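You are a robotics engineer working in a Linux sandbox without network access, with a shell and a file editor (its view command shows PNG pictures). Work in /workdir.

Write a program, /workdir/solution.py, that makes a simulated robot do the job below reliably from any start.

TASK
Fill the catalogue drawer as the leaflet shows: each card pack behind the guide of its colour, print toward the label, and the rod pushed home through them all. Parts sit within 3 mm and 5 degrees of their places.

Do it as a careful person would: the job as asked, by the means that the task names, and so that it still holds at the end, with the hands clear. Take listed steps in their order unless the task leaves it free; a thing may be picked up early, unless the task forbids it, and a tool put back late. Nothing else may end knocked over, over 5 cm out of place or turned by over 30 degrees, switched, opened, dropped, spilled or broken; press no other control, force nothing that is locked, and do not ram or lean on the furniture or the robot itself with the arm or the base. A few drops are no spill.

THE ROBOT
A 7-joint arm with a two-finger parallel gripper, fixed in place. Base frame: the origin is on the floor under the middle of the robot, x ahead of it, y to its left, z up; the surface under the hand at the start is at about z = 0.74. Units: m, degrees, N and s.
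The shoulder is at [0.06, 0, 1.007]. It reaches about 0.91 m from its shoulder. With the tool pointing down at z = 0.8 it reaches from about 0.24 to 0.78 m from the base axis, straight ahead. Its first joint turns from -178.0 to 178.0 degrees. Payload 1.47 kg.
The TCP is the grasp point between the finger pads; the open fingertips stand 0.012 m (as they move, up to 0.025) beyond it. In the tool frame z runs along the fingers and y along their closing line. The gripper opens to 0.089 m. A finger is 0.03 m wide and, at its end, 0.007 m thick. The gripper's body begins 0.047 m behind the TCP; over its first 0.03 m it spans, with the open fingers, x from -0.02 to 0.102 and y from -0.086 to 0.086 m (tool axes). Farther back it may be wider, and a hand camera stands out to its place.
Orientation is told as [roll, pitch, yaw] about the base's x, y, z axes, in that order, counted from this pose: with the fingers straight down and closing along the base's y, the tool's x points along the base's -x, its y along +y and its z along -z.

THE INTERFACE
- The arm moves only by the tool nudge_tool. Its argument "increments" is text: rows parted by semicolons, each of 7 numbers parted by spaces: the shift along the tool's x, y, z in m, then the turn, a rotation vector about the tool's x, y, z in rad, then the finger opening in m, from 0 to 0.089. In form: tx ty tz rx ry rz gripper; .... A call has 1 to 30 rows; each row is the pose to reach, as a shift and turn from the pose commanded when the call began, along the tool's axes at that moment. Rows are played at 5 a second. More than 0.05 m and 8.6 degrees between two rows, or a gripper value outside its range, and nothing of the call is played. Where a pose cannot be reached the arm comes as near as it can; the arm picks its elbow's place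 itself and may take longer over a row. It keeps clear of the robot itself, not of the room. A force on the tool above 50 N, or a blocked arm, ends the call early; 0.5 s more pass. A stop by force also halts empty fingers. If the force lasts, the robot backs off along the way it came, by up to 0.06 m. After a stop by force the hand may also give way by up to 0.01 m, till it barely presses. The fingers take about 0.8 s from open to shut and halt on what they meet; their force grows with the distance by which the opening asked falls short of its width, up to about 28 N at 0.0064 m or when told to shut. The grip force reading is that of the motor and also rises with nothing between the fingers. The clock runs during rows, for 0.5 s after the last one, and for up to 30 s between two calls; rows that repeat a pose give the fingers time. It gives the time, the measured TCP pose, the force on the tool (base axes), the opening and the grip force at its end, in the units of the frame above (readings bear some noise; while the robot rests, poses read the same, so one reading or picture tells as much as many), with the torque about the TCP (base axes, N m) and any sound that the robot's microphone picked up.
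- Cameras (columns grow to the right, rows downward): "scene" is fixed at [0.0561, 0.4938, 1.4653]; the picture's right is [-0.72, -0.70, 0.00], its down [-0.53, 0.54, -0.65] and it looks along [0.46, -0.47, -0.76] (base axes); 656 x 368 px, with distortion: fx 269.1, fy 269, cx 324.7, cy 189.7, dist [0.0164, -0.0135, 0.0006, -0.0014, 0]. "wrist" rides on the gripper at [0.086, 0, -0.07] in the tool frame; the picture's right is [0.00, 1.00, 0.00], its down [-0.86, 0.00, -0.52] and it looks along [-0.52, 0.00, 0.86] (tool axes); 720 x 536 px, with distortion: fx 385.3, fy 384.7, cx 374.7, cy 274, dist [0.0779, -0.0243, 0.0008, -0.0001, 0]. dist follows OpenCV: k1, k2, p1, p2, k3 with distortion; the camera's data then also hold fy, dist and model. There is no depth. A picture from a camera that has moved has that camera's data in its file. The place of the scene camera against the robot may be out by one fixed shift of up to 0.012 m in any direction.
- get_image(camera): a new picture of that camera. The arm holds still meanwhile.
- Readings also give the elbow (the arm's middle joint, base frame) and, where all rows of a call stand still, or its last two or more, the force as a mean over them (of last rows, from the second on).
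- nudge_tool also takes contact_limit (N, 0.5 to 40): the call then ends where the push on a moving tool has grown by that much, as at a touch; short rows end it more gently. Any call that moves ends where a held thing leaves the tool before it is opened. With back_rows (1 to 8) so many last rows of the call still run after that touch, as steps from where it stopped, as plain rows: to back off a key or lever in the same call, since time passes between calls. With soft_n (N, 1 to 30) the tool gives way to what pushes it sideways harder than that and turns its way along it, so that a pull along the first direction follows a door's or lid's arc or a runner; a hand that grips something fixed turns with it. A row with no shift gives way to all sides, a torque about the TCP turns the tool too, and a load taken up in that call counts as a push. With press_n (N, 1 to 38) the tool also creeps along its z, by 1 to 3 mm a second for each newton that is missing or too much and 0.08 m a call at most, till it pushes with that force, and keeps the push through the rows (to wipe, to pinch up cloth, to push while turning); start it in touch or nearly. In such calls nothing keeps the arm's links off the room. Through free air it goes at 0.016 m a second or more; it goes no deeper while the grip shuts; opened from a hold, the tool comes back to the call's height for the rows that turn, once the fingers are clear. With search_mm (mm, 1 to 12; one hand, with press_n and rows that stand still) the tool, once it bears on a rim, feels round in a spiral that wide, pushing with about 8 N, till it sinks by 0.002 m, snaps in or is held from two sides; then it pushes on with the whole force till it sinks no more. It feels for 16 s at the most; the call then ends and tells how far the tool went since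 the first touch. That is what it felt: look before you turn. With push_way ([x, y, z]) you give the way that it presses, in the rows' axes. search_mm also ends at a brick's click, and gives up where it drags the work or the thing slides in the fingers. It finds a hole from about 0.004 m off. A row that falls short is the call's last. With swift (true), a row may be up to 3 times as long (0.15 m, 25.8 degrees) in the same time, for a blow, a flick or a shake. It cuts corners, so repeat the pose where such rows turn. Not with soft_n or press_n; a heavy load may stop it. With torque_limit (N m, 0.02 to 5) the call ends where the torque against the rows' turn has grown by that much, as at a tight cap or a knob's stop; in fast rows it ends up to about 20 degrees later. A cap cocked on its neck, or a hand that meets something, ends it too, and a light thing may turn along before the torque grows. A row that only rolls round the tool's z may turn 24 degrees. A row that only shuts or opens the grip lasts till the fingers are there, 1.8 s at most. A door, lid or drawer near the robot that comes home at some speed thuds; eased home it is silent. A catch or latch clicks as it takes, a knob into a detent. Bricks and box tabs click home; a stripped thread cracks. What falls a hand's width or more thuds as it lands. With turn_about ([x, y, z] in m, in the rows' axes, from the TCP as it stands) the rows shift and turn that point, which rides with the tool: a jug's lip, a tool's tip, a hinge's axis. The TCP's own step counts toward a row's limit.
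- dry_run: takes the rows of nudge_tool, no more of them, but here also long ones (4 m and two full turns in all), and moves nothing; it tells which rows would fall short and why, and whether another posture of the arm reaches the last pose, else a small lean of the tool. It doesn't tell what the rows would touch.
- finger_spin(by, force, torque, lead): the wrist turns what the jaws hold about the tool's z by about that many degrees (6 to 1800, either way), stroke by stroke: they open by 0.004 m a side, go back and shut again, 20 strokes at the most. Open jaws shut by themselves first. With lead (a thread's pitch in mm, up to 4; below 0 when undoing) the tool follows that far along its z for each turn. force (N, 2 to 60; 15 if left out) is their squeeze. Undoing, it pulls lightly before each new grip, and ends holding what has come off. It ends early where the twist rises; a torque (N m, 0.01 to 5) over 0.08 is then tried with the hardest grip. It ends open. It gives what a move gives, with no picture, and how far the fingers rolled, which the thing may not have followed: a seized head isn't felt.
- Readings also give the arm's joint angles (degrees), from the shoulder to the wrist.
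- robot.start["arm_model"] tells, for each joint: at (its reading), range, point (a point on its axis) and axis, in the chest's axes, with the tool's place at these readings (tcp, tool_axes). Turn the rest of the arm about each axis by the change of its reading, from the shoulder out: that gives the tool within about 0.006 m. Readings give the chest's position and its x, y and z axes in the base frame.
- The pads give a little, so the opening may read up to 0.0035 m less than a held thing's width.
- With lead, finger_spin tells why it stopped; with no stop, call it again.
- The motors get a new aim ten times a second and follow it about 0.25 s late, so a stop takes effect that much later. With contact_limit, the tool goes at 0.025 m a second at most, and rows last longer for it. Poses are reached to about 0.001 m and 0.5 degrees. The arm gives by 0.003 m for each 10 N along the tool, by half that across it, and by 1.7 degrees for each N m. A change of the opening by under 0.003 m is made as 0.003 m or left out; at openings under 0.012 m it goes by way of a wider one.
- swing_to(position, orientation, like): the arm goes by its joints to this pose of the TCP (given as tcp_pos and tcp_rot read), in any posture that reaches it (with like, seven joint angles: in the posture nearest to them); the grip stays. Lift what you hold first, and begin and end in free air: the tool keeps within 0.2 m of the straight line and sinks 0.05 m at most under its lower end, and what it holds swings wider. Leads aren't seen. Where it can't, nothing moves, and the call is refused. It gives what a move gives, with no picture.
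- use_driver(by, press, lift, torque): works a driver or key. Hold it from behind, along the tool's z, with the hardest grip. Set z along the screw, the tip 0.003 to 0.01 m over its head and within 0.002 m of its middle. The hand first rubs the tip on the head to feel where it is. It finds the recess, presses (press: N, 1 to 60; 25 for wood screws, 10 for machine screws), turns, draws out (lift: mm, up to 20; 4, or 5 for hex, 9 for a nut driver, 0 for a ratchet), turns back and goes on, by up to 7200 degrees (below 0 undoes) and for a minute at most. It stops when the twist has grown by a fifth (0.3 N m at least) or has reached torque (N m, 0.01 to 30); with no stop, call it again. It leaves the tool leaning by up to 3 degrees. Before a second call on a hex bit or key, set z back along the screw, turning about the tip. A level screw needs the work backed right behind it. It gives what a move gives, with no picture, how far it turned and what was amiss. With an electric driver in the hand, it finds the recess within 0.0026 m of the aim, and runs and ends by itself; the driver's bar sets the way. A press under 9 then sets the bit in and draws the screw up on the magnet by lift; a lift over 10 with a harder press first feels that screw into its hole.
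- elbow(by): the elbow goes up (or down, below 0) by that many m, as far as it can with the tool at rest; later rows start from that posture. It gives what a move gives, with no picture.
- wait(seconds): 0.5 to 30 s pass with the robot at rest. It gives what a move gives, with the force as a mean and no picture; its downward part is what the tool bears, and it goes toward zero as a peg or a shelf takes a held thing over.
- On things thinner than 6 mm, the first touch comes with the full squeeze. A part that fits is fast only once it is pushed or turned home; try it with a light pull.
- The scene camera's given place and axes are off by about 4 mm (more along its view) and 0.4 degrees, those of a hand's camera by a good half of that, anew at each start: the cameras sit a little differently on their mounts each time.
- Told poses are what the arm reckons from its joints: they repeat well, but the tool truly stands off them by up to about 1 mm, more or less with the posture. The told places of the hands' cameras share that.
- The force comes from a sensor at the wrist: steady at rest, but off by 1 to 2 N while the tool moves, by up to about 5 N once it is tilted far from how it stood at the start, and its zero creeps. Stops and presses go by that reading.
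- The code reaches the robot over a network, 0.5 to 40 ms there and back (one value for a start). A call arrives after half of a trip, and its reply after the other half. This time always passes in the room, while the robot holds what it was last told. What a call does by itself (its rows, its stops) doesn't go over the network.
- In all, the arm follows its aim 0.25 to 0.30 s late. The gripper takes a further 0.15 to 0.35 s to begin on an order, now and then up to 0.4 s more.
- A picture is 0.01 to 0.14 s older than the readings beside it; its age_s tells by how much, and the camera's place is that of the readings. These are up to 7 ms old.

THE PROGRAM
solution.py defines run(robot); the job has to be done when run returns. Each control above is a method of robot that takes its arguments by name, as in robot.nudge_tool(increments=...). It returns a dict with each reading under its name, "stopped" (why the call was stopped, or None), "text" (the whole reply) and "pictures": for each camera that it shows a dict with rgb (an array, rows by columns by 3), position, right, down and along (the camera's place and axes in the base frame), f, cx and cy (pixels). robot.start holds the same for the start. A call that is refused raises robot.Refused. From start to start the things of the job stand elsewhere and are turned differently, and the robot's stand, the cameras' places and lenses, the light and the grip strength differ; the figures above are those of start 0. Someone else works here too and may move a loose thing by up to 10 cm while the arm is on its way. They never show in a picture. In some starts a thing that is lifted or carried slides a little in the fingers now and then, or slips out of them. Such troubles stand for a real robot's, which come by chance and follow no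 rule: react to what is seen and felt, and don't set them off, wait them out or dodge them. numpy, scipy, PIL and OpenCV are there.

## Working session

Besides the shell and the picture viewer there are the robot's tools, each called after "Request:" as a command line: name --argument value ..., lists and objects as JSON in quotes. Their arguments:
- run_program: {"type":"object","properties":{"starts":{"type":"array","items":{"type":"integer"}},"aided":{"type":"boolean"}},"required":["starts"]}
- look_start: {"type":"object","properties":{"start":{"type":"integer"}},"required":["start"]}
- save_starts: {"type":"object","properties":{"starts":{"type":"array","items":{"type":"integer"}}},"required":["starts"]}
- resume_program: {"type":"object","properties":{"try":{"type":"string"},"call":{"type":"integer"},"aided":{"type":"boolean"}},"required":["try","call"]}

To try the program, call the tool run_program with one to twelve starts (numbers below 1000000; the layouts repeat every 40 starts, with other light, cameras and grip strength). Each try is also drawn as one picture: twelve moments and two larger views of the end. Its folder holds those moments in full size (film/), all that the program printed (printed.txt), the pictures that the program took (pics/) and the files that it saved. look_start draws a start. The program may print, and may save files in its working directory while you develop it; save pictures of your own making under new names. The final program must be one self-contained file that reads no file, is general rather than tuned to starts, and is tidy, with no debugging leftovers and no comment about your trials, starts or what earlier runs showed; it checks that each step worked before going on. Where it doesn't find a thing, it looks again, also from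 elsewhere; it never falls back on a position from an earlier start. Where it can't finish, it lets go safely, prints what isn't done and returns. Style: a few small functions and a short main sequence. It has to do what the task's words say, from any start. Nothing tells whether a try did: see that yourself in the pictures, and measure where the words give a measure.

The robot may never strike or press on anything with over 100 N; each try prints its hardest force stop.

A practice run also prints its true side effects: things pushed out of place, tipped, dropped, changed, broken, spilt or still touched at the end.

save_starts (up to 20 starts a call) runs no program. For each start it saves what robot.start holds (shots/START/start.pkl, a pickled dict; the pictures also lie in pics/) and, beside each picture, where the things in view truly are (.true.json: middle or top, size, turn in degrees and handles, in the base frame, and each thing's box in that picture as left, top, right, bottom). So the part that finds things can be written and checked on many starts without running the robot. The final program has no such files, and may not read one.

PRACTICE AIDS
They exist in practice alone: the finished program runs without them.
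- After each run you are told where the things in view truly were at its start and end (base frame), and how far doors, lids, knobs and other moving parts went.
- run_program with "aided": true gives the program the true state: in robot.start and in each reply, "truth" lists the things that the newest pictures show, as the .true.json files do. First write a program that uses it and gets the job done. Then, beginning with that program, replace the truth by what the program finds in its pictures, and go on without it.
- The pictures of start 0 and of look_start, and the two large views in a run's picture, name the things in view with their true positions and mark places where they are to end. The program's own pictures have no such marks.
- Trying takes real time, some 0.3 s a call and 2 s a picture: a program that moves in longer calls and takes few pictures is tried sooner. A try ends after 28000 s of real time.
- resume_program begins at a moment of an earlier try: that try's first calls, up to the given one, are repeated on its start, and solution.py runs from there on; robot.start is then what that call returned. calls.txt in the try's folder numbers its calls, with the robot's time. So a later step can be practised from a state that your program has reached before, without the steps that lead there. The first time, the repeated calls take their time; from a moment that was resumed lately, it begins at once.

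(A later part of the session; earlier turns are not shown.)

Request:
run_program --starts '[2002,2044,2085,2128,2170,2212,2253,2294,2336,2378,2420,2461]'

```text
start 2002: the program ran to its end; ended at 796 s after 485 calls; force stops 0; side effects: none; picture: runs/090_start2002/film.png
truly, at the start (base frame, m): catalogue drawer middle [0.605, 0.014, 0.787], turned -105.0 degrees; guide card middle [0.553, -0.376, 0.793], turned -67.0 degrees; card pack middle [0.671, 0.374, 0.783], turned -105.0 degrees; guide card middle [0.595, -0.476, 0.793], turned -67.0 degrees; card pack middle [0.43, 0.447, 0.783], turned -83.0 degrees; guide card middle [0.511, -0.277, 0.793], turned -67.0 degrees; card pack middle [0.449, 0.28, 0.783], turned -83.0 degrees; guide card middle [0.567, -0.41, 0.793], turned -67.0 degrees; card pack middle [0.656, 0.32, 0.783], turned -105.0 degrees; guide card middle [0.525, -0.31, 0.793], turned -67.0 degrees; card pack middle [0.443, 0.335, 0.783], turned -83.0 degrees; guide card middle [0.581, -0.443, 0.793], turned -67.0 degrees; card pack middle [0.686, 0.428, 0.783], turned -105.0 degrees; guide card middle [0.539, -0.343, 0.793], turned -67.0 degrees; card pack middle [0.437, 0.391, 0.783], turned -83.0 degrees; follower block middle [0.642, 0.266, 0.785], turned -105.0 degrees
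truly, at the end (base frame, m): catalogue drawer middle [0.605, 0.015, 0.787], turned -124.0 degrees; guide card middle [0.549, -0.07, 0.801], turned -124.0 degrees; card pack middle [0.56, -0.056, 0.791], turned -124.0 degrees; guide card middle [0.567, -0.044, 0.801], turned -124.0 degrees; card pack middle [0.575, -0.03, 0.791], turned -123.0 degrees; guide card middle [0.585, -0.017, 0.801], turned -124.0 degrees; card pack middle [0.594, -0.003, 0.791], turned -123.0 degrees; guide card middle [0.603, 0.01, 0.801], turned -124.0 degrees; card pack middle [0.612, 0.023, 0.791], turned -123.0 degrees; guide card middle [0.62, 0.037, 0.801], turned -124.0 degrees; card pack middle [0.628, 0.05, 0.791], turned -124.0 degrees; guide card middle [0.638, 0.063, 0.801], turned -124.0 degrees; card pack middle [0.645, 0.076, 0.791], turned -124.0 degrees; guide card middle [0.655, 0.09, 0.801], turned -124.0 degrees; card pack middle [0.663, 0.104, 0.791], turned -123.0 degrees; follower block middle [0.675, 0.121, 0.793], turned -124.0 degrees
The drawer is filled and the rod is home.

start 2044: the program ran to its end; ended at 859 s after 526 calls; force stops 0; side effects: none; picture: runs/090_start2044/film.png
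truly, at the start (base frame, m): catalogue drawer middle [0.57, -0.052, 0.787], turned -102.0 degrees; guide card middle [0.449, -0.413, 0.793], turned -99.0 degrees; card pack middle [0.618, 0.29, 0.783], turned -84.0 degrees; guide card middle [0.433, -0.52, 0.793], turned -99.0 degrees; card pack middle [0.375, 0.346, 0.783], turned -85.0 degrees; guide card middle [0.466, -0.306, 0.793], turned -99.0 degrees; card pack middle [0.389, 0.179, 0.783], turned -85.0 degrees; guide card middle [0.444, -0.449, 0.793], turned -99.0 degrees; card pack middle [0.625, 0.235, 0.783], turned -84.0 degrees; guide card middle [0.46, -0.342, 0.793], turned -99.0 degrees; card pack middle [0.384, 0.235, 0.783], turned -85.0 degrees; guide card middle [0.438, -0.484, 0.793], turned -99.0 degrees; card pack middle [0.612, 0.346, 0.783], turned -84.0 degrees; guide card middle [0.455, -0.378, 0.793], turned -99.0 degrees; card pack middle [0.379, 0.29, 0.783], turned -85.0 degrees; follower block middle [0.631, 0.179, 0.785], turned -84.0 degrees
truly, at the end (base frame, m): catalogue drawer middle [0.57, -0.051, 0.787], turned -87.0 degrees; guide card middle [0.575, -0.152, 0.801], turned -87.0 degrees; card pack middle [0.575, -0.137, 0.791], turned -87.0 degrees; guide card middle [0.574, -0.121, 0.801], turned -87.0 degrees; card pack middle [0.572, -0.104, 0.791], turned -87.0 degrees; guide card middle [0.572, -0.089, 0.801], turned -87.0 degrees; card pack middle [0.571, -0.072, 0.791], turned -86.0 degrees; guide card middle [0.571, -0.057, 0.801], turned -87.0 degrees; card pack middle [0.57, -0.039, 0.791], turned -87.0 degrees; guide card middle [0.569, -0.025, 0.801], turned -87.0 degrees; card pack middle [0.567, -0.008, 0.791], turned -87.0 degrees; guide card middle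 [0.568, 0.007, 0.801], turned -87.0 degrees; card pack middle [0.567, 0.023, 0.791], turned -86.0 degrees; guide card middle [0.566, 0.039, 0.801], turned -87.0 degrees; card pack middle [0.566, 0.056, 0.791], turned -87.0 degrees; follower block middle [0.565, 0.075, 0.793], turned -87.0 degrees
The drawer is filled and the rod is home.

start 2085: the program ran to its end; ended at 703 s after 428 calls; force stops 0; side effects: none; picture: runs/090_start2085/film.png
truly, at the start (base frame, m): catalogue drawer middle [0.687, -0.081, 0.787], turned -95.0 degrees; guide card middle [0.525, -0.402, 0.793], turned -82.0 degrees; card pack middle [0.683, 0.245, 0.783], turned -90.0 degrees; guide card middle [0.54, -0.509, 0.793], turned -82.0 degrees; card pack middle [0.492, 0.317, 0.783], turned -85.0 degrees; guide card middle [0.51, -0.295, 0.793], turned -82.0 degrees; card pack middle [0.506, 0.149, 0.783], turned -85.0 degrees; guide card middle [0.53, -0.438, 0.793], turned -82.0 degrees; card pack middle [0.683, 0.189, 0.783], turned -90.0 degrees; guide card middle [0.515, -0.331, 0.793], turned -82.0 degrees; card pack middle [0.502, 0.205, 0.783], turned -85.0 degrees; guide card middle [0.535, -0.473, 0.793], turned -82.0 degrees; card pack middle [0.683, 0.301, 0.783], turned -90.0 degrees; guide card middle [0.52, -0.366, 0.793], turned -82.0 degrees; card pack middle [0.497, 0.261, 0.783], turned -85.0 degrees; follower block middle [0.684, 0.133, 0.785], turned -90.0 degrees
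truly, at the end (base frame, m): catalogue drawer middle [0.688, -0.081, 0.787], turned -95.0 degrees; guide card middle [0.679, -0.182, 0.801], turned -95.0 degrees; card pack middle [0.681, -0.167, 0.791], turned -95.0 degrees; guide card middle [0.682, -0.15, 0.801], turned -95.0 degrees; card pack middle [0.682, -0.135, 0.791], turned -95.0 degrees; guide card middle [0.685, -0.119, 0.801], turned -95.0 degrees; card pack middle [0.686, -0.103, 0.791], turned -94.0 degrees; guide card middle [0.687, -0.087, 0.801], turned -95.0 degrees; card pack middle [0.689, -0.071, 0.791], turned -95.0 degrees; guide card middle [0.691, -0.055, 0.801], turned -95.0 degrees; card pack middle [0.691, -0.039, 0.791], turned -95.0 degrees; guide card middle [0.693, -0.023, 0.801], turned -95.0 degrees; card pack middle [0.695, -0.007, 0.791], turned -95.0 degrees; guide card middle [0.695, 0.008, 0.801], turned -95.0 degrees; card pack middle [0.697, 0.024, 0.791], turned -95.0 degrees; follower block middle [0.7, 0.046, 0.793], turned -95.0 degrees
The drawer is filled and the rod is home.

start 2128: the program ran to its end; ended at 811 s after 484 calls; force stops 0; side effects: none; picture: runs/090_start2128/film.png
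truly, at the start (base frame, m): catalogue drawer middle [0.557, 0.019, 0.787], turned -109.0 degrees; guide card middle [0.395, -0.37, 0.793], turned -81.0 degrees; card pack middle [0.548, 0.369, 0.783], turned -84.0 degrees; guide card middle [0.411, -0.477, 0.793], turned -81.0 degrees; card pack middle [0.334, 0.441, 0.783], turned -85.0 degrees; guide card middle [0.378, -0.263, 0.793], turned -81.0 degrees; card pack middle [0.349, 0.273, 0.783], turned -85.0 degrees; guide card middle [0.4, -0.406, 0.793], turned -81.0 degrees; card pack middle [0.554, 0.313, 0.783], turned -84.0 degrees; guide card middle [0.383, -0.299, 0.793], turned -81.0 degrees; card pack middle [0.344, 0.329, 0.783], turned -85.0 degrees; guide card middle [0.406, -0.441, 0.793], turned -81.0 degrees; card pack middle [0.542, 0.424, 0.783], turned -84.0 degrees; guide card middle [0.389, -0.334, 0.793], turned -81.0 degrees; card pack middle [0.339, 0.385, 0.783], turned -85.0 degrees; follower block middle [0.56, 0.257, 0.785], turned -84.0 degrees
truly, at the end (base frame, m): catalogue drawer middle [0.558, 0.02, 0.787], turned -97.0 degrees; guide card middle [0.545, -0.081, 0.801], turned -97.0 degrees; card pack middle [0.548, -0.066, 0.791], turned -97.0 degrees; guide card middle [0.549, -0.049, 0.801], turned -97.0 degrees; card pack middle [0.55, -0.034, 0.791], turned -97.0 degrees; guide card middle [0.553, -0.017, 0.801], turned -97.0 degrees; card pack middle [0.555, -0.001, 0.791], turned -97.0 degrees; guide card middle [0.557, 0.014, 0.801], turned -97.0 degrees; card pack middle [0.56, 0.03, 0.791], turned -97.0 degrees; guide card middle [0.561, 0.046, 0.801], turned -97.0 degrees; card pack middle [0.562, 0.061, 0.791], turned -97.0 degrees; guide card middle [0.565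, 0.078, 0.801], turned -97.0 degrees; card pack middle [0.567, 0.093, 0.791], turned -97.0 degrees; guide card middle [0.569, 0.11, 0.801], turned -97.0 degrees; card pack middle [0.57, 0.125, 0.791], turned -98.0 degrees; follower block middle [0.573, 0.146, 0.793], turned -97.0 degrees
The drawer is filled and the rod is home.

start 2170: the program ran to its end; ended at 687 s after 434 calls; force stops 0; side effects: none; picture: runs/090_start2170/film.png
truly, at the start (base frame, m): catalogue drawer middle [0.589, 0.05, 0.787], turned -77.0 degrees; guide card middle [0.417, -0.278, 0.793], turned -77.0 degrees; card pack middle [0.664, 0.376, 0.783], turned -98.0 degrees; guide card middle [0.441, -0.384, 0.793], turned -77.0 degrees; card pack middle [0.397, 0.424, 0.783], turned -91.0 degrees; guide card middle [0.392, -0.173, 0.793], turned -77.0 degrees; card pack middle [0.394, 0.256, 0.783], turned -91.0 degrees; guide card middle [0.425, -0.313, 0.793], turned -77.0 degrees; card pack middle [0.656, 0.321, 0.783], turned -98.0 degrees; guide card middle [0.4, -0.208, 0.793], turned -77.0 degrees; card pack middle [0.395, 0.312, 0.783], turned -91.0 degrees; guide card middle [0.433, -0.349, 0.793], turned -77.0 degrees; card pack middle [0.672, 0.432, 0.783], turned -98.0 degrees; guide card middle [0.408, -0.243, 0.793], turned -77.0 degrees; card pack middle [0.396, 0.368, 0.783], turned -91.0 degrees; follower block middle [0.648, 0.265, 0.785], turned -98.0 degrees
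truly, at the end (base frame, m): catalogue drawer middle [0.589, 0.05, 0.787], turned -77.0 degrees; guide card middle [0.612, -0.049, 0.801], turned -77.0 degrees; card pack middle [0.609, -0.033, 0.791], turned -77.0 degrees; guide card middle [0.605, -0.017, 0.801], turned -77.0 degrees; card pack middle [0.6, -0.002, 0.791], turned -77.0 degrees; guide card middle [0.598, 0.014, 0.801], turned -77.0 degrees; card pack middle [0.594, 0.029, 0.791], turned -76.0 degrees; guide card middle [0.59, 0.045, 0.801], turned -77.0 degrees; card pack middle [0.587, 0.059, 0.791], turned -77.0 degrees; guide card middle [0.583, 0.077, 0.801], turned -77.0 degrees; card pack middle [0.579, 0.09, 0.791], turned -77.0 degrees; guide card middle [0.576, 0.107, 0.801], turned -77.0 degrees; card pack middle [0.572, 0.122, 0.791], turned -76.0 degrees; guide card middle [0.568, 0.138, 0.801], turned -77.0 degrees; card pack middle [0.565, 0.153, 0.791], turned -77.0 degrees; follower block middle [0.56, 0.174, 0.793], turned -77.0 degrees
The drawer is filled and the rod is home.

start 2212: the program ran to its end; ended at 933 s after 517 calls; force stops 0; side effects: none; picture: runs/090_start2212/film.png
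truly, at the start (base frame, m): catalogue drawer middle [0.576, -0.073, 0.787], turned -92.0 degrees; guide card middle [0.448, -0.459, 0.793], turned -109.0 degrees; card pack middle [0.622, 0.238, 0.783], turned -88.0 degrees; guide card middle [0.413, -0.561, 0.793], turned -109.0 degrees; card pack middle [0.397, 0.348, 0.783], turned -90.0 degrees; guide card middle [0.484, -0.357, 0.793], turned -109.0 degrees; card pack middle [0.397, 0.18, 0.783], turned -90.0 degrees; guide card middle [0.436, -0.493, 0.793], turned -109.0 degrees; card pack middle [0.624, 0.182, 0.783], turned -88.0 degrees; guide card middle [0.472, -0.391, 0.793], turned -109.0 degrees; card pack middle [0.397, 0.236, 0.783], turned -90.0 degrees; guide card middle [0.425, -0.527, 0.793], turned -109.0 degrees; card pack middle [0.621, 0.294, 0.783], turned -88.0 degrees; guide card middle [0.46, -0.425, 0.793], turned -109.0 degrees; card pack middle [0.397, 0.292, 0.783], turned -90.0 degrees; follower block middle [0.625, 0.126, 0.785], turned -88.0 degrees
truly, at the end (base frame, m): catalogue drawer middle [0.576, -0.072, 0.787], turned -88.0 degrees; guide card middle [0.579, -0.174, 0.801], turned -88.0 degrees; card pack middle [0.58, -0.158, 0.791], turned -88.0 degrees; guide card middle [0.578, -0.142, 0.801], turned -88.0 degrees; card pack middle [0.577, -0.126, 0.791], turned -87.0 degrees; guide card middle [0.577, -0.11, 0.801], turned -88.0 degrees; card pack middle [0.577, -0.094, 0.791], turned -87.0 degrees; guide card middle [0.576, -0.078, 0.801], turned -88.0 degrees; card pack middle [0.576, -0.062, 0.791], turned -88.0 degrees; guide card middle [0.575, -0.046, 0.801], turned -88.0 degrees; card pack middle [0.574, -0.03, 0.791], turned -88.0 degrees; guide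 card middle [0.574, -0.014, 0.801], turned -88.0 degrees; card pack middle [0.573, 0.001, 0.791], turned -88.0 degrees; guide card middle [0.573, 0.018, 0.801], turned -88.0 degrees; card pack middle [0.573, 0.033, 0.791], turned -88.0 degrees; follower block middle [0.572, 0.054, 0.793], turned -88.0 degrees
The drawer is filled and the rod is home.

start 2253: the program ran to its end; ended at 907 s after 512 calls; force stops 0; side effects: none; picture: runs/090_start2253/film.png
truly, at the start (base frame, m): catalogue drawer middle [0.576, -0.085, 0.787], turned -80.0 degrees; guide card middle [0.425, -0.422, 0.793], turned -106.0 degrees; card pack middle [0.598, 0.259, 0.783], turned -60.0 degrees; guide card middle [0.396, -0.526, 0.793], turned -106.0 degrees; card pack middle [0.389, 0.331, 0.783], turned -91.0 degrees; guide card middle [0.455, -0.318, 0.793], turned -106.0 degrees; card pack middle [0.388, 0.163, 0.783], turned -91.0 degrees; guide card middle [0.415, -0.456, 0.793], turned -106.0 degrees; card pack middle [0.626, 0.211, 0.783], turned -60.0 degrees; guide card middle [0.445, -0.353, 0.793], turned -106.0 degrees; card pack middle [0.388, 0.219, 0.783], turned -91.0 degrees; guide card middle [0.405, -0.491, 0.793], turned -106.0 degrees; card pack middle [0.569, 0.307, 0.783], turned -60.0 degrees; guide card middle [0.435, -0.387, 0.793], turned -106.0 degrees; card pack middle [0.389, 0.275, 0.783], turned -91.0 degrees; follower block middle [0.654, 0.162, 0.785], turned -60.0 degrees
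truly, at the end (base frame, m): catalogue drawer middle [0.576, -0.085, 0.787], turned -80.0 degrees; guide card middle [0.594, -0.185, 0.801], turned -80.0 degrees; card pack middle [0.592, -0.169, 0.791], turned -80.0 degrees; guide card middle [0.588, -0.153, 0.801], turned -80.0 degrees; card pack middle [0.584, -0.138, 0.791], turned -80.0 degrees; guide card middle [0.583, -0.121, 0.801], turned -80.0 degrees; card pack middle [0.58, -0.106, 0.791], turned -80.0 degrees; guide card middle [0.577, -0.09, 0.801], turned -80.0 degrees; card pack middle [0.575, -0.074, 0.791], turned -80.0 degrees; guide card middle [0.571, -0.059, 0.801], turned -80.0 degrees; card pack middle [0.568, -0.043, 0.791], turned -80.0 degrees; guide card middle [0.565, -0.027, 0.801], turned -80.0 degrees; card pack middle [0.563, -0.012, 0.791], turned -80.0 degrees; guide card middle [0.56, 0.004, 0.801], turned -80.0 degrees; card pack middle [0.557, 0.019, 0.791], turned -80.0 degrees; follower block middle [0.553, 0.04, 0.793], turned -80.0 degrees
The drawer is filled and the rod is home.

start 2294: the program ran to its end; ended at 736 s after 439 calls; force stops 0; side effects: none; picture: runs/090_start2294/film.png
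truly, at the start (base frame, m): catalogue drawer middle [0.681, -0.13, 0.787], turned -79.0 degrees; guide card middle [0.589, -0.442, 0.793], turned -98.0 degrees; card pack middle [0.722, 0.217, 0.783], turned -99.0 degrees; guide card middle [0.574, -0.549, 0.793], turned -98.0 degrees; card pack middle [0.48, 0.278, 0.783], turned -83.0 degrees; guide card middle [0.604, -0.335, 0.793], turned -98.0 degrees; card pack middle [0.499, 0.112, 0.783], turned -83.0 degrees; guide card middle [0.584, -0.478, 0.793], turned -98.0 degrees; card pack middle [0.713, 0.162, 0.783], turned -99.0 degrees; guide card middle [0.599, -0.371, 0.793], turned -98.0 degrees; card pack middle [0.492, 0.167, 0.783], turned -83.0 degrees; guide card middle [0.579, -0.513, 0.793], turned -98.0 degrees; card pack middle [0.73, 0.272, 0.783], turned -99.0 degrees; guide card middle [0.594, -0.407, 0.793], turned -98.0 degrees; card pack middle [0.486, 0.223, 0.783], turned -83.0 degrees; follower block middle [0.705, 0.106, 0.785], turned -99.0 degrees
truly, at the end (base frame, m): catalogue drawer middle [0.695, -0.097, 0.787], turned -85.0 degrees; guide card middle [0.704, -0.198, 0.801], turned -85.0 degrees; card pack middle [0.703, -0.181, 0.791], turned -85.0 degrees; guide card middle [0.701, -0.167, 0.801], turned -85.0 degrees; card pack middle [0.699, -0.15, 0.791], turned -85.0 degrees; guide card middle [0.698, -0.134, 0.801], turned -85.0 degrees; card pack middle [0.697, -0.118, 0.791], turned -84.0 degrees; guide card middle [0.695, -0.103, 0.801], turned -85.0 degrees; card pack middle [0.695, -0.085, 0.791], turned -85.0 degrees; guide card middle [0.693, -0.071, 0.801], turned -85.0 degrees; card pack middle [0.691, -0.054, 0.791], turned -85.0 degrees; guide card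 middle [0.689, -0.039, 0.801], turned -85.0 degrees; card pack middle [0.687, -0.024, 0.791], turned -85.0 degrees; guide card middle [0.687, -0.007, 0.801], turned -85.0 degrees; card pack middle [0.685, 0.009, 0.791], turned -85.0 degrees; follower block middle [0.683, 0.029, 0.793], turned -85.0 degrees
The drawer is filled and the rod is home.

start 2336: the program ran to its end; ended at 800 s after 475 calls; force stops 0; side effects: none; picture: runs/090_start2336/film.png
truly, at the start (base frame, m): catalogue drawer middle [0.678, -0.093, 0.787], turned -65.0 degrees; guide card middle [0.548, -0.42, 0.793], turned -60.0 degrees; card pack middle [0.718, 0.273, 0.783], turned -108.0 degrees; guide card middle [0.602, -0.514, 0.793], turned -60.0 degrees; card pack middle [0.475, 0.297, 0.783], turned -81.0 degrees; guide card middle [0.494, -0.327, 0.793], turned -60.0 degrees; card pack middle [0.501, 0.131, 0.783], turned -81.0 degrees; guide card middle [0.566, -0.452, 0.793], turned -60.0 degrees; card pack middle [0.701, 0.22, 0.783], turned -108.0 degrees; guide card middle [0.512, -0.358, 0.793], turned -60.0 degrees; card pack middle [0.493, 0.186, 0.783], turned -81.0 degrees; guide card middle [0.584, -0.483, 0.793], turned -60.0 degrees; card pack middle [0.735, 0.327, 0.783], turned -108.0 degrees; guide card middle [0.53, -0.389, 0.793], turned -60.0 degrees; card pack middle [0.484, 0.242, 0.783], turned -81.0 degrees; follower block middle [0.683, 0.167, 0.785], turned -108.0 degrees
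truly, at the end (base frame, m): catalogue drawer middle [0.678, -0.093, 0.787], turned -83.0 degrees; guide card middle [0.691, -0.194, 0.801], turned -83.0 degrees; card pack middle [0.689, -0.178, 0.791], turned -83.0 degrees; guide card middle [0.687, -0.162, 0.801], turned -83.0 degrees; card pack middle [0.684, -0.147, 0.791], turned -84.0 degrees; guide card middle [0.683, -0.13, 0.801], turned -83.0 degrees; card pack middle [0.681, -0.116, 0.791], turned -84.0 degrees; guide card middle [0.678, -0.099, 0.801], turned -83.0 degrees; card pack middle [0.677, -0.083, 0.791], turned -83.0 degrees; guide card middle [0.675, -0.067, 0.801], turned -83.0 degrees; card pack middle [0.672, -0.051, 0.791], turned -83.0 degrees; guide card middle [0.671, -0.035, 0.801], turned -83.0 degrees; card pack middle [0.669, -0.02, 0.791], turned -83.0 degrees; guide card middle [0.668, -0.003, 0.801], turned -83.0 degrees; card pack middle [0.665, 0.012, 0.791], turned -83.0 degrees; follower block middle [0.663, 0.033, 0.793], turned -83.0 degrees
The drawer is filled and the rod is home.

start 2378: the program ran to its end; ended at 1170 s after 599 calls; force stops 0; side effects: none; picture: runs/090_start2378/film.png
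truly, at the start (base frame, m): catalogue drawer middle [0.624, -0.064, 0.787], turned 79.0 degrees; guide card middle [0.564, -0.443, 0.793], turned -81.0 degrees; card pack middle [0.686, 0.267, 0.783], turned -98.0 degrees; guide card middle [0.58, -0.55, 0.793], turned -81.0 degrees; card pack middle [0.425, 0.323, 0.783], turned -91.0 degrees; guide card middle [0.548, -0.336, 0.793], turned -81.0 degrees; card pack middle [0.422, 0.155, 0.783], turned -91.0 degrees; guide card middle [0.569, -0.479, 0.793], turned -81.0 degrees; card pack middle [0.678, 0.211, 0.783], turned -98.0 degrees; guide card middle [0.553, -0.372, 0.793], turned -81.0 degrees; card pack middle [0.423, 0.211, 0.783], turned -91.0 degrees; guide card middle [0.574, -0.514, 0.793], turned -81.0 degrees; card pack middle [0.694, 0.322, 0.783], turned -98.0 degrees; guide card middle [0.558, -0.408, 0.793], turned -81.0 degrees; card pack middle [0.424, 0.267, 0.783], turned -91.0 degrees; follower block middle [0.67, 0.156, 0.785], turned -98.0 degrees
truly, at the end (base frame, m): catalogue drawer middle [0.614, -0.062, 0.787], turned 103.0 degrees; guide card middle [0.592, 0.038, 0.801], turned 102.0 degrees; card pack middle [0.595, 0.021, 0.791], turned 102.0 degrees; guide card middle [0.598, 0.006, 0.801], turned 103.0 degrees; card pack middle [0.603, -0.01, 0.791], turned 102.0 degrees; guide card middle [0.606, -0.026, 0.801], turned 103.0 degrees; card pack middle [0.61, -0.04, 0.791], turned 102.0 degrees; guide card middle [0.612, -0.057, 0.801], turned 102.0 degrees; card pack middle [0.615, -0.072, 0.791], turned 103.0 degrees; guide card middle [0.619, -0.088, 0.801], turned 102.0 degrees; card pack middle [0.624, -0.105, 0.791], turned 103.0 degrees; guide card middle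 [0.626, -0.119, 0.801], turned 103.0 degrees; card pack middle [0.63, -0.134, 0.791], turned 102.0 degrees; guide card middle [0.633, -0.15, 0.801], turned 103.0 degrees; card pack middle [0.636, -0.166, 0.791], turned 102.0 degrees; follower block middle [0.641, -0.186, 0.793], turned 102.0 degrees
The drawer is filled and the rod is home.

start 2420: the program ran to its end; ended at 768 s after 474 calls; force stops 0; side effects: none; picture: runs/090_start2420/film.png
truly, at the start (base frame, m): catalogue drawer middle [0.574, -0.055, 0.787], turned -84.0 degrees; guide card middle [0.521, -0.375, 0.793], turned -72.0 degrees; card pack middle [0.592, 0.325, 0.783], turned -69.0 degrees; guide card middle [0.554, -0.478, 0.793], turned -72.0 degrees; card pack middle [0.381, 0.362, 0.783], turned -81.0 degrees; guide card middle [0.488, -0.272, 0.793], turned -72.0 degrees; card pack middle [0.406, 0.196, 0.783], turned -81.0 degrees; guide card middle [0.532, -0.409, 0.793], turned -72.0 degrees; card pack middle [0.612, 0.273, 0.783], turned -69.0 degrees; guide card middle [0.499, -0.306, 0.793], turned -72.0 degrees; card pack middle [0.398, 0.252, 0.783], turned -81.0 degrees; guide card middle [0.543, -0.444, 0.793], turned -72.0 degrees; card pack middle [0.573, 0.378, 0.783], turned -69.0 degrees; guide card middle [0.51, -0.341, 0.793], turned -72.0 degrees; card pack middle [0.389, 0.307, 0.783], turned -81.0 degrees; follower block middle [0.632, 0.22, 0.785], turned -69.0 degrees
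truly, at the end (base frame, m): catalogue drawer middle [0.574, -0.056, 0.787], turned -78.0 degrees; guide card middle [0.594, -0.155, 0.801], turned -78.0 degrees; card pack middle [0.592, -0.14, 0.791], turned -78.0 degrees; guide card middle [0.588, -0.124, 0.801], turned -78.0 degrees; card pack middle [0.584, -0.109, 0.791], turned -78.0 degrees; guide card middle [0.582, -0.092, 0.801], turned -78.0 degrees; card pack middle [0.579, -0.077, 0.791], turned -79.0 degrees; guide card middle [0.575, -0.061, 0.801], turned -78.0 degrees; card pack middle [0.572, -0.046, 0.791], turned -78.0 degrees; guide card middle [0.569, -0.03, 0.801], turned -78.0 degrees; card pack middle [0.565, -0.015, 0.791], turned -79.0 degrees; guide card middle [0.562, 0.002, 0.801], turned -78.0 degrees; card pack middle [0.559, 0.016, 0.791], turned -79.0 degrees; guide card middle [0.556, 0.033, 0.801], turned -78.0 degrees; card pack middle [0.552, 0.047, 0.791], turned -79.0 degrees; follower block middle [0.548, 0.068, 0.793], turned -78.0 degrees
The drawer is filled and the rod is home.

start 2461: the program ran to its end; ended at 805 s after 480 calls; force stops 0; side effects: none; picture: runs/090_start2461/film.png
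truly, at the start (base frame, m): catalogue drawer middle [0.596, -0.05, 0.787], turned -78.0 degrees; guide card middle [0.563, -0.376, 0.793], turned -69.0 degrees; card pack middle [0.67, 0.314, 0.783], turned -89.0 degrees; guide card middle [0.602, -0.476, 0.793], turned -69.0 degrees; card pack middle [0.459, 0.348, 0.783], turned -92.0 degrees; guide card middle [0.524, -0.275, 0.793], turned -69.0 degrees; card pack middle [0.454, 0.18, 0.783], turned -92.0 degrees; guide card middle [0.576, -0.409, 0.793], turned -69.0 degrees; card pack middle [0.671, 0.258, 0.783], turned -89.0 degrees; guide card middle [0.537, -0.309, 0.793], turned -69.0 degrees; card pack middle [0.455, 0.236, 0.783], turned -92.0 degrees; guide card middle [0.589, -0.443, 0.793], turned -69.0 degrees; card pack middle [0.669, 0.37, 0.783], turned -89.0 degrees; guide card middle [0.55, -0.342, 0.793], turned -69.0 degrees; card pack middle [0.457, 0.292, 0.783], turned -92.0 degrees; follower block middle [0.673, 0.202, 0.785], turned -89.0 degrees
truly, at the end (base frame, m): catalogue drawer middle [0.595, -0.05, 0.787], turned -74.0 degrees; guide card middle [0.623, -0.148, 0.801], turned -74.0 degrees; card pack middle [0.619, -0.132, 0.791], turned -75.0 degrees; guide card middle [0.614, -0.117, 0.801], turned -74.0 degrees; card pack middle [0.609, -0.099, 0.791], turned -75.0 degrees; guide card middle [0.606, -0.087, 0.801], turned -74.0 degrees; card pack middle [0.601, -0.07, 0.791], turned -73.0 degrees; guide card middle [0.597, -0.056, 0.801], turned -74.0 degrees; card pack middle [0.593, -0.039, 0.791], turned -74.0 degrees; guide card middle [0.588, -0.024, 0.801], turned -74.0 degrees; card pack middle [0.583, -0.009, 0.791], turned -74.0 degrees; guide card middle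 [0.58, 0.006, 0.801], turned -74.0 degrees; card pack middle [0.575, 0.022, 0.791], turned -74.0 degrees; guide card middle [0.571, 0.037, 0.801], turned -74.0 degrees; card pack middle [0.566, 0.053, 0.791], turned -74.0 degrees; follower block middle [0.561, 0.072, 0.793], turned -74.0 degrees
The drawer is filled and the rod is home.
```

```bash
cd /workdir; md5sum solution.py; wc -l solution.py; ls runs | tail -15; ls runs/090_start2461; for s in 2002 2044 2085 2128 2170 2212 2253 2294 2336 2378 2420 2461; do echo == $s; cat runs/090_start$s/printed.txt; wc -l runs/090_start$s/calls.txt; done
```

```text
2bc33c4cfc49d22173533f64df5c05e7  solution.py
1763 solution.py
088_start1889
088_start270
089_start24
090_start2002
090_start2044
090_start2085
090_start2128
090_start2170
090_start2212
090_start2253
090_start2294
090_start2336
090_start2378
090_start2420
090_start2461
calls.txt
film
film.png
pics
printed.txt
solution.py
== 2002
The drawer is filled and the rod is home.
485 runs/090_start2002/calls.txt
== 2044
The drawer is filled and the rod is home.
526 runs/090_start2044/calls.txt
== 2085
The drawer is filled and the rod is home.
428 runs/090_start2085/calls.txt
== 2128
The drawer is filled and the rod is home.
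484 runs/090_start2128/calls.txt
== 2170
The drawer is filled and the rod is home.
434 runs/090_start2170/calls.txt
== 2212
The drawer is filled and the rod is home.
516 runs/090_start2212/calls.txt
== 2253
The drawer is filled and the rod is home.
511 runs/090_start2253/calls.txt
== 2294
The drawer is filled and the rod is home.
439 runs/090_start2294/calls.txt
== 2336
The drawer is filled and the rod is home.
475 runs/090_start2336/calls.txt
== 2378
The drawer is filled and the rod is home.
599 runs/090_start2378/calls.txt
== 2420
The drawer is filled and the rod is home.
474 runs/090_start2420/calls.txt
== 2461
The drawer is filled and the rod is home.
480 runs/090_start2461/calls.txt
```

View /workdir/runs/090_start2461/film.png

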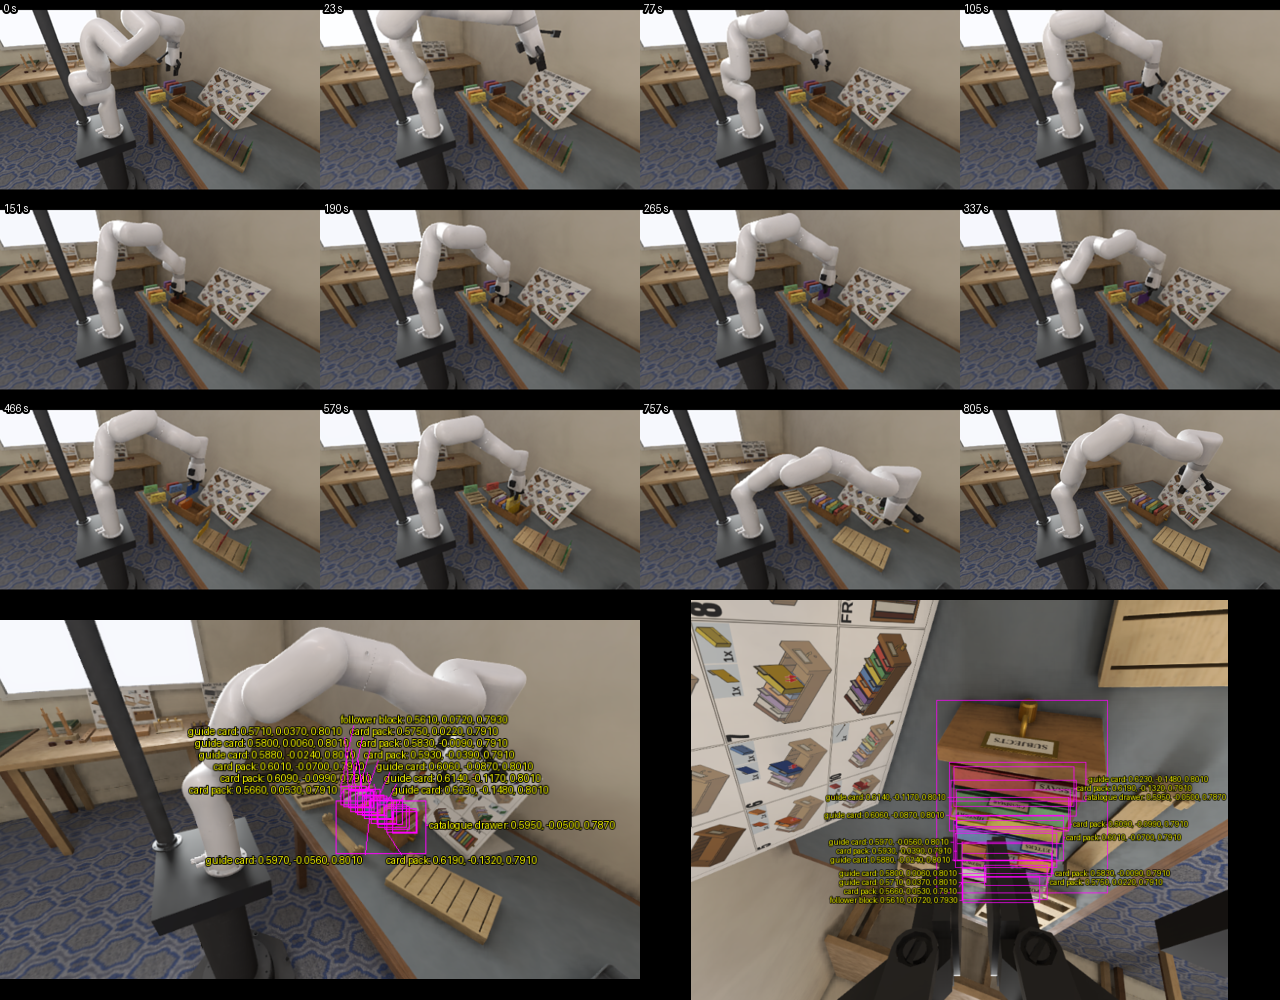

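```bash
cd /workdir; ls runs/090_start2461/film runs/090_start2461/pics | head -150; ls src; wc -l src/*.py; tail -30 runs/090_start2461/calls.txt | cut -c1-220
```

```text
runs/090_start2461/film:
00_0s.png
01_23s.png
02_77s.png
03_105s.png
04_151s.png
05_190s.png
06_265s.png
07_337s.png
08_466s.png
09_579s.png
10_757s.png
11_805s.png

runs/090_start2461/pics:
000_scene.json
000_scene.png
000_wrist.json
000_wrist.png
001_wrist.json
001_wrist.png
011_wrist.json
011_wrist.png
015_wrist.json
015_wrist.png
019_wrist.json
019_wrist.png
023_wrist.json
023_wrist.png
028_wrist.json
028_wrist.png
033_wrist.json
033_wrist.png
038_wrist.json
038_wrist.png
042_wrist.json
042_wrist.png
045_wrist.json
045_wrist.png
049_wrist.json
049_wrist.png
053_wrist.json
053_wrist.png
057_wrist.json
057_wrist.png
061_wrist.json
061_wrist.png
066_wrist.json
066_wrist.png
070_wrist.json
070_wrist.png
083_wrist.json
083_wrist.png
087_wrist.json
087_wrist.png
099_wrist.json
099_wrist.png
108_wrist.json
108_wrist.png
112_wrist.json
112_wrist.png
123_wrist.json
123_wrist.png
136_wrist.json
136_wrist.png
141_wrist.json
141_wrist.png
152_wrist.json
152_wrist.png
161_wrist.json
161_wrist.png
164_wrist.json
164_wrist.png
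176_wrist.json
176_wrist.png
197_wrist.json
197_wrist.png
201_wrist.json
201_wrist.png
204_wrist.json
204_wrist.png
207_wrist.json
207_wrist.png
218_wrist.json
218_wrist.png
230_wrist.json
230_wrist.png
233_wrist.json
233_wrist.png
244_wrist.json
244_wrist.png
253_wrist.json
253_wrist.png
256_wrist.json
256_wrist.png
267_wrist.json
267_wrist.png
278_wrist.json
278_wrist.png
282_wrist.json
282_wrist.png
292_wrist.json
292_wrist.png
301_wrist.json
301_wrist.png
304_wrist.json
304_wrist.png
315_wrist.json
315_wrist.png
328_wrist.json
328_wrist.png
332_wrist.json
332_wrist.png
342_wrist.json
342_wrist.png
351_wrist.json
351_wrist.png
354_wrist.json
354_wrist.png
364_wrist.json
364_wrist.png
376_wrist.json
376_wrist.png
379_wrist.json
379_wrist.png
389_wrist.json
389_wrist.png
398_wrist.json
398_wrist.png
401_wrist.json
401_wrist.png
411_wrist.json
411_wrist.png
423_wrist.json
423_wrist.png
427_wrist.json
427_wrist.png
439_wrist.json
439_wrist.png
447_wrist.json
447_wrist.png
450_wrist.json
450_wrist.png
461_wrist.json
461_wrist.png
472_wrist.json
472_wrist.png
475_wrist.json
475_wrist.png
486_wrist.json
a_core.py
b_find.py
build.py
c_arm.py
d_job.py
e_parts.py
f_rod.py
g_room.py
h_lost.py
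m_main.py
  326 src/a_core.py
  134 src/b_find.py
   12 src/build.py
  168 src/c_arm.py
  144 src/d_job.py
  237 src/e_parts.py
  118 src/f_rod.py
  118 src/g_room.py
  461 src/h_lost.py
  126 src/m_main.py
 1844 total
451 740.4 s nudge_tool
452 740.4 s get_image
453 743.5 s nudge_tool
454 744.6 s swing_to
455 745.4 s nudge_tool
456 747.5 s nudge_tool
457 749.7 s nudge_tool
458 751.5 s nudge_tool
459 752.9 s nudge_tool
460 756.6 s nudge_tool
461 758.2 s nudge_tool
462 760.1 s nudge_tool
463 763.3 s nudge_tool
464 766.9 s nudge_tool
465 773.4 s nudge_tool
466 774.8 s nudge_tool
467 776.4 s nudge_tool
468 778.8 s nudge_tool
469 780.5 s nudge_tool
470 783.7 s nudge_tool
471 785.5 s nudge_tool
472 787.2 s nudge_tool
473 788.6 s nudge_tool
474 790.6 s nudge_tool
475 795.3 s nudge_tool
476 797.9 s nudge_tool
477 799.0 s nudge_tool
478 800.8 s nudge_tool
479 802.4 s nudge_tool
480 804.5 s nudge_tool
```

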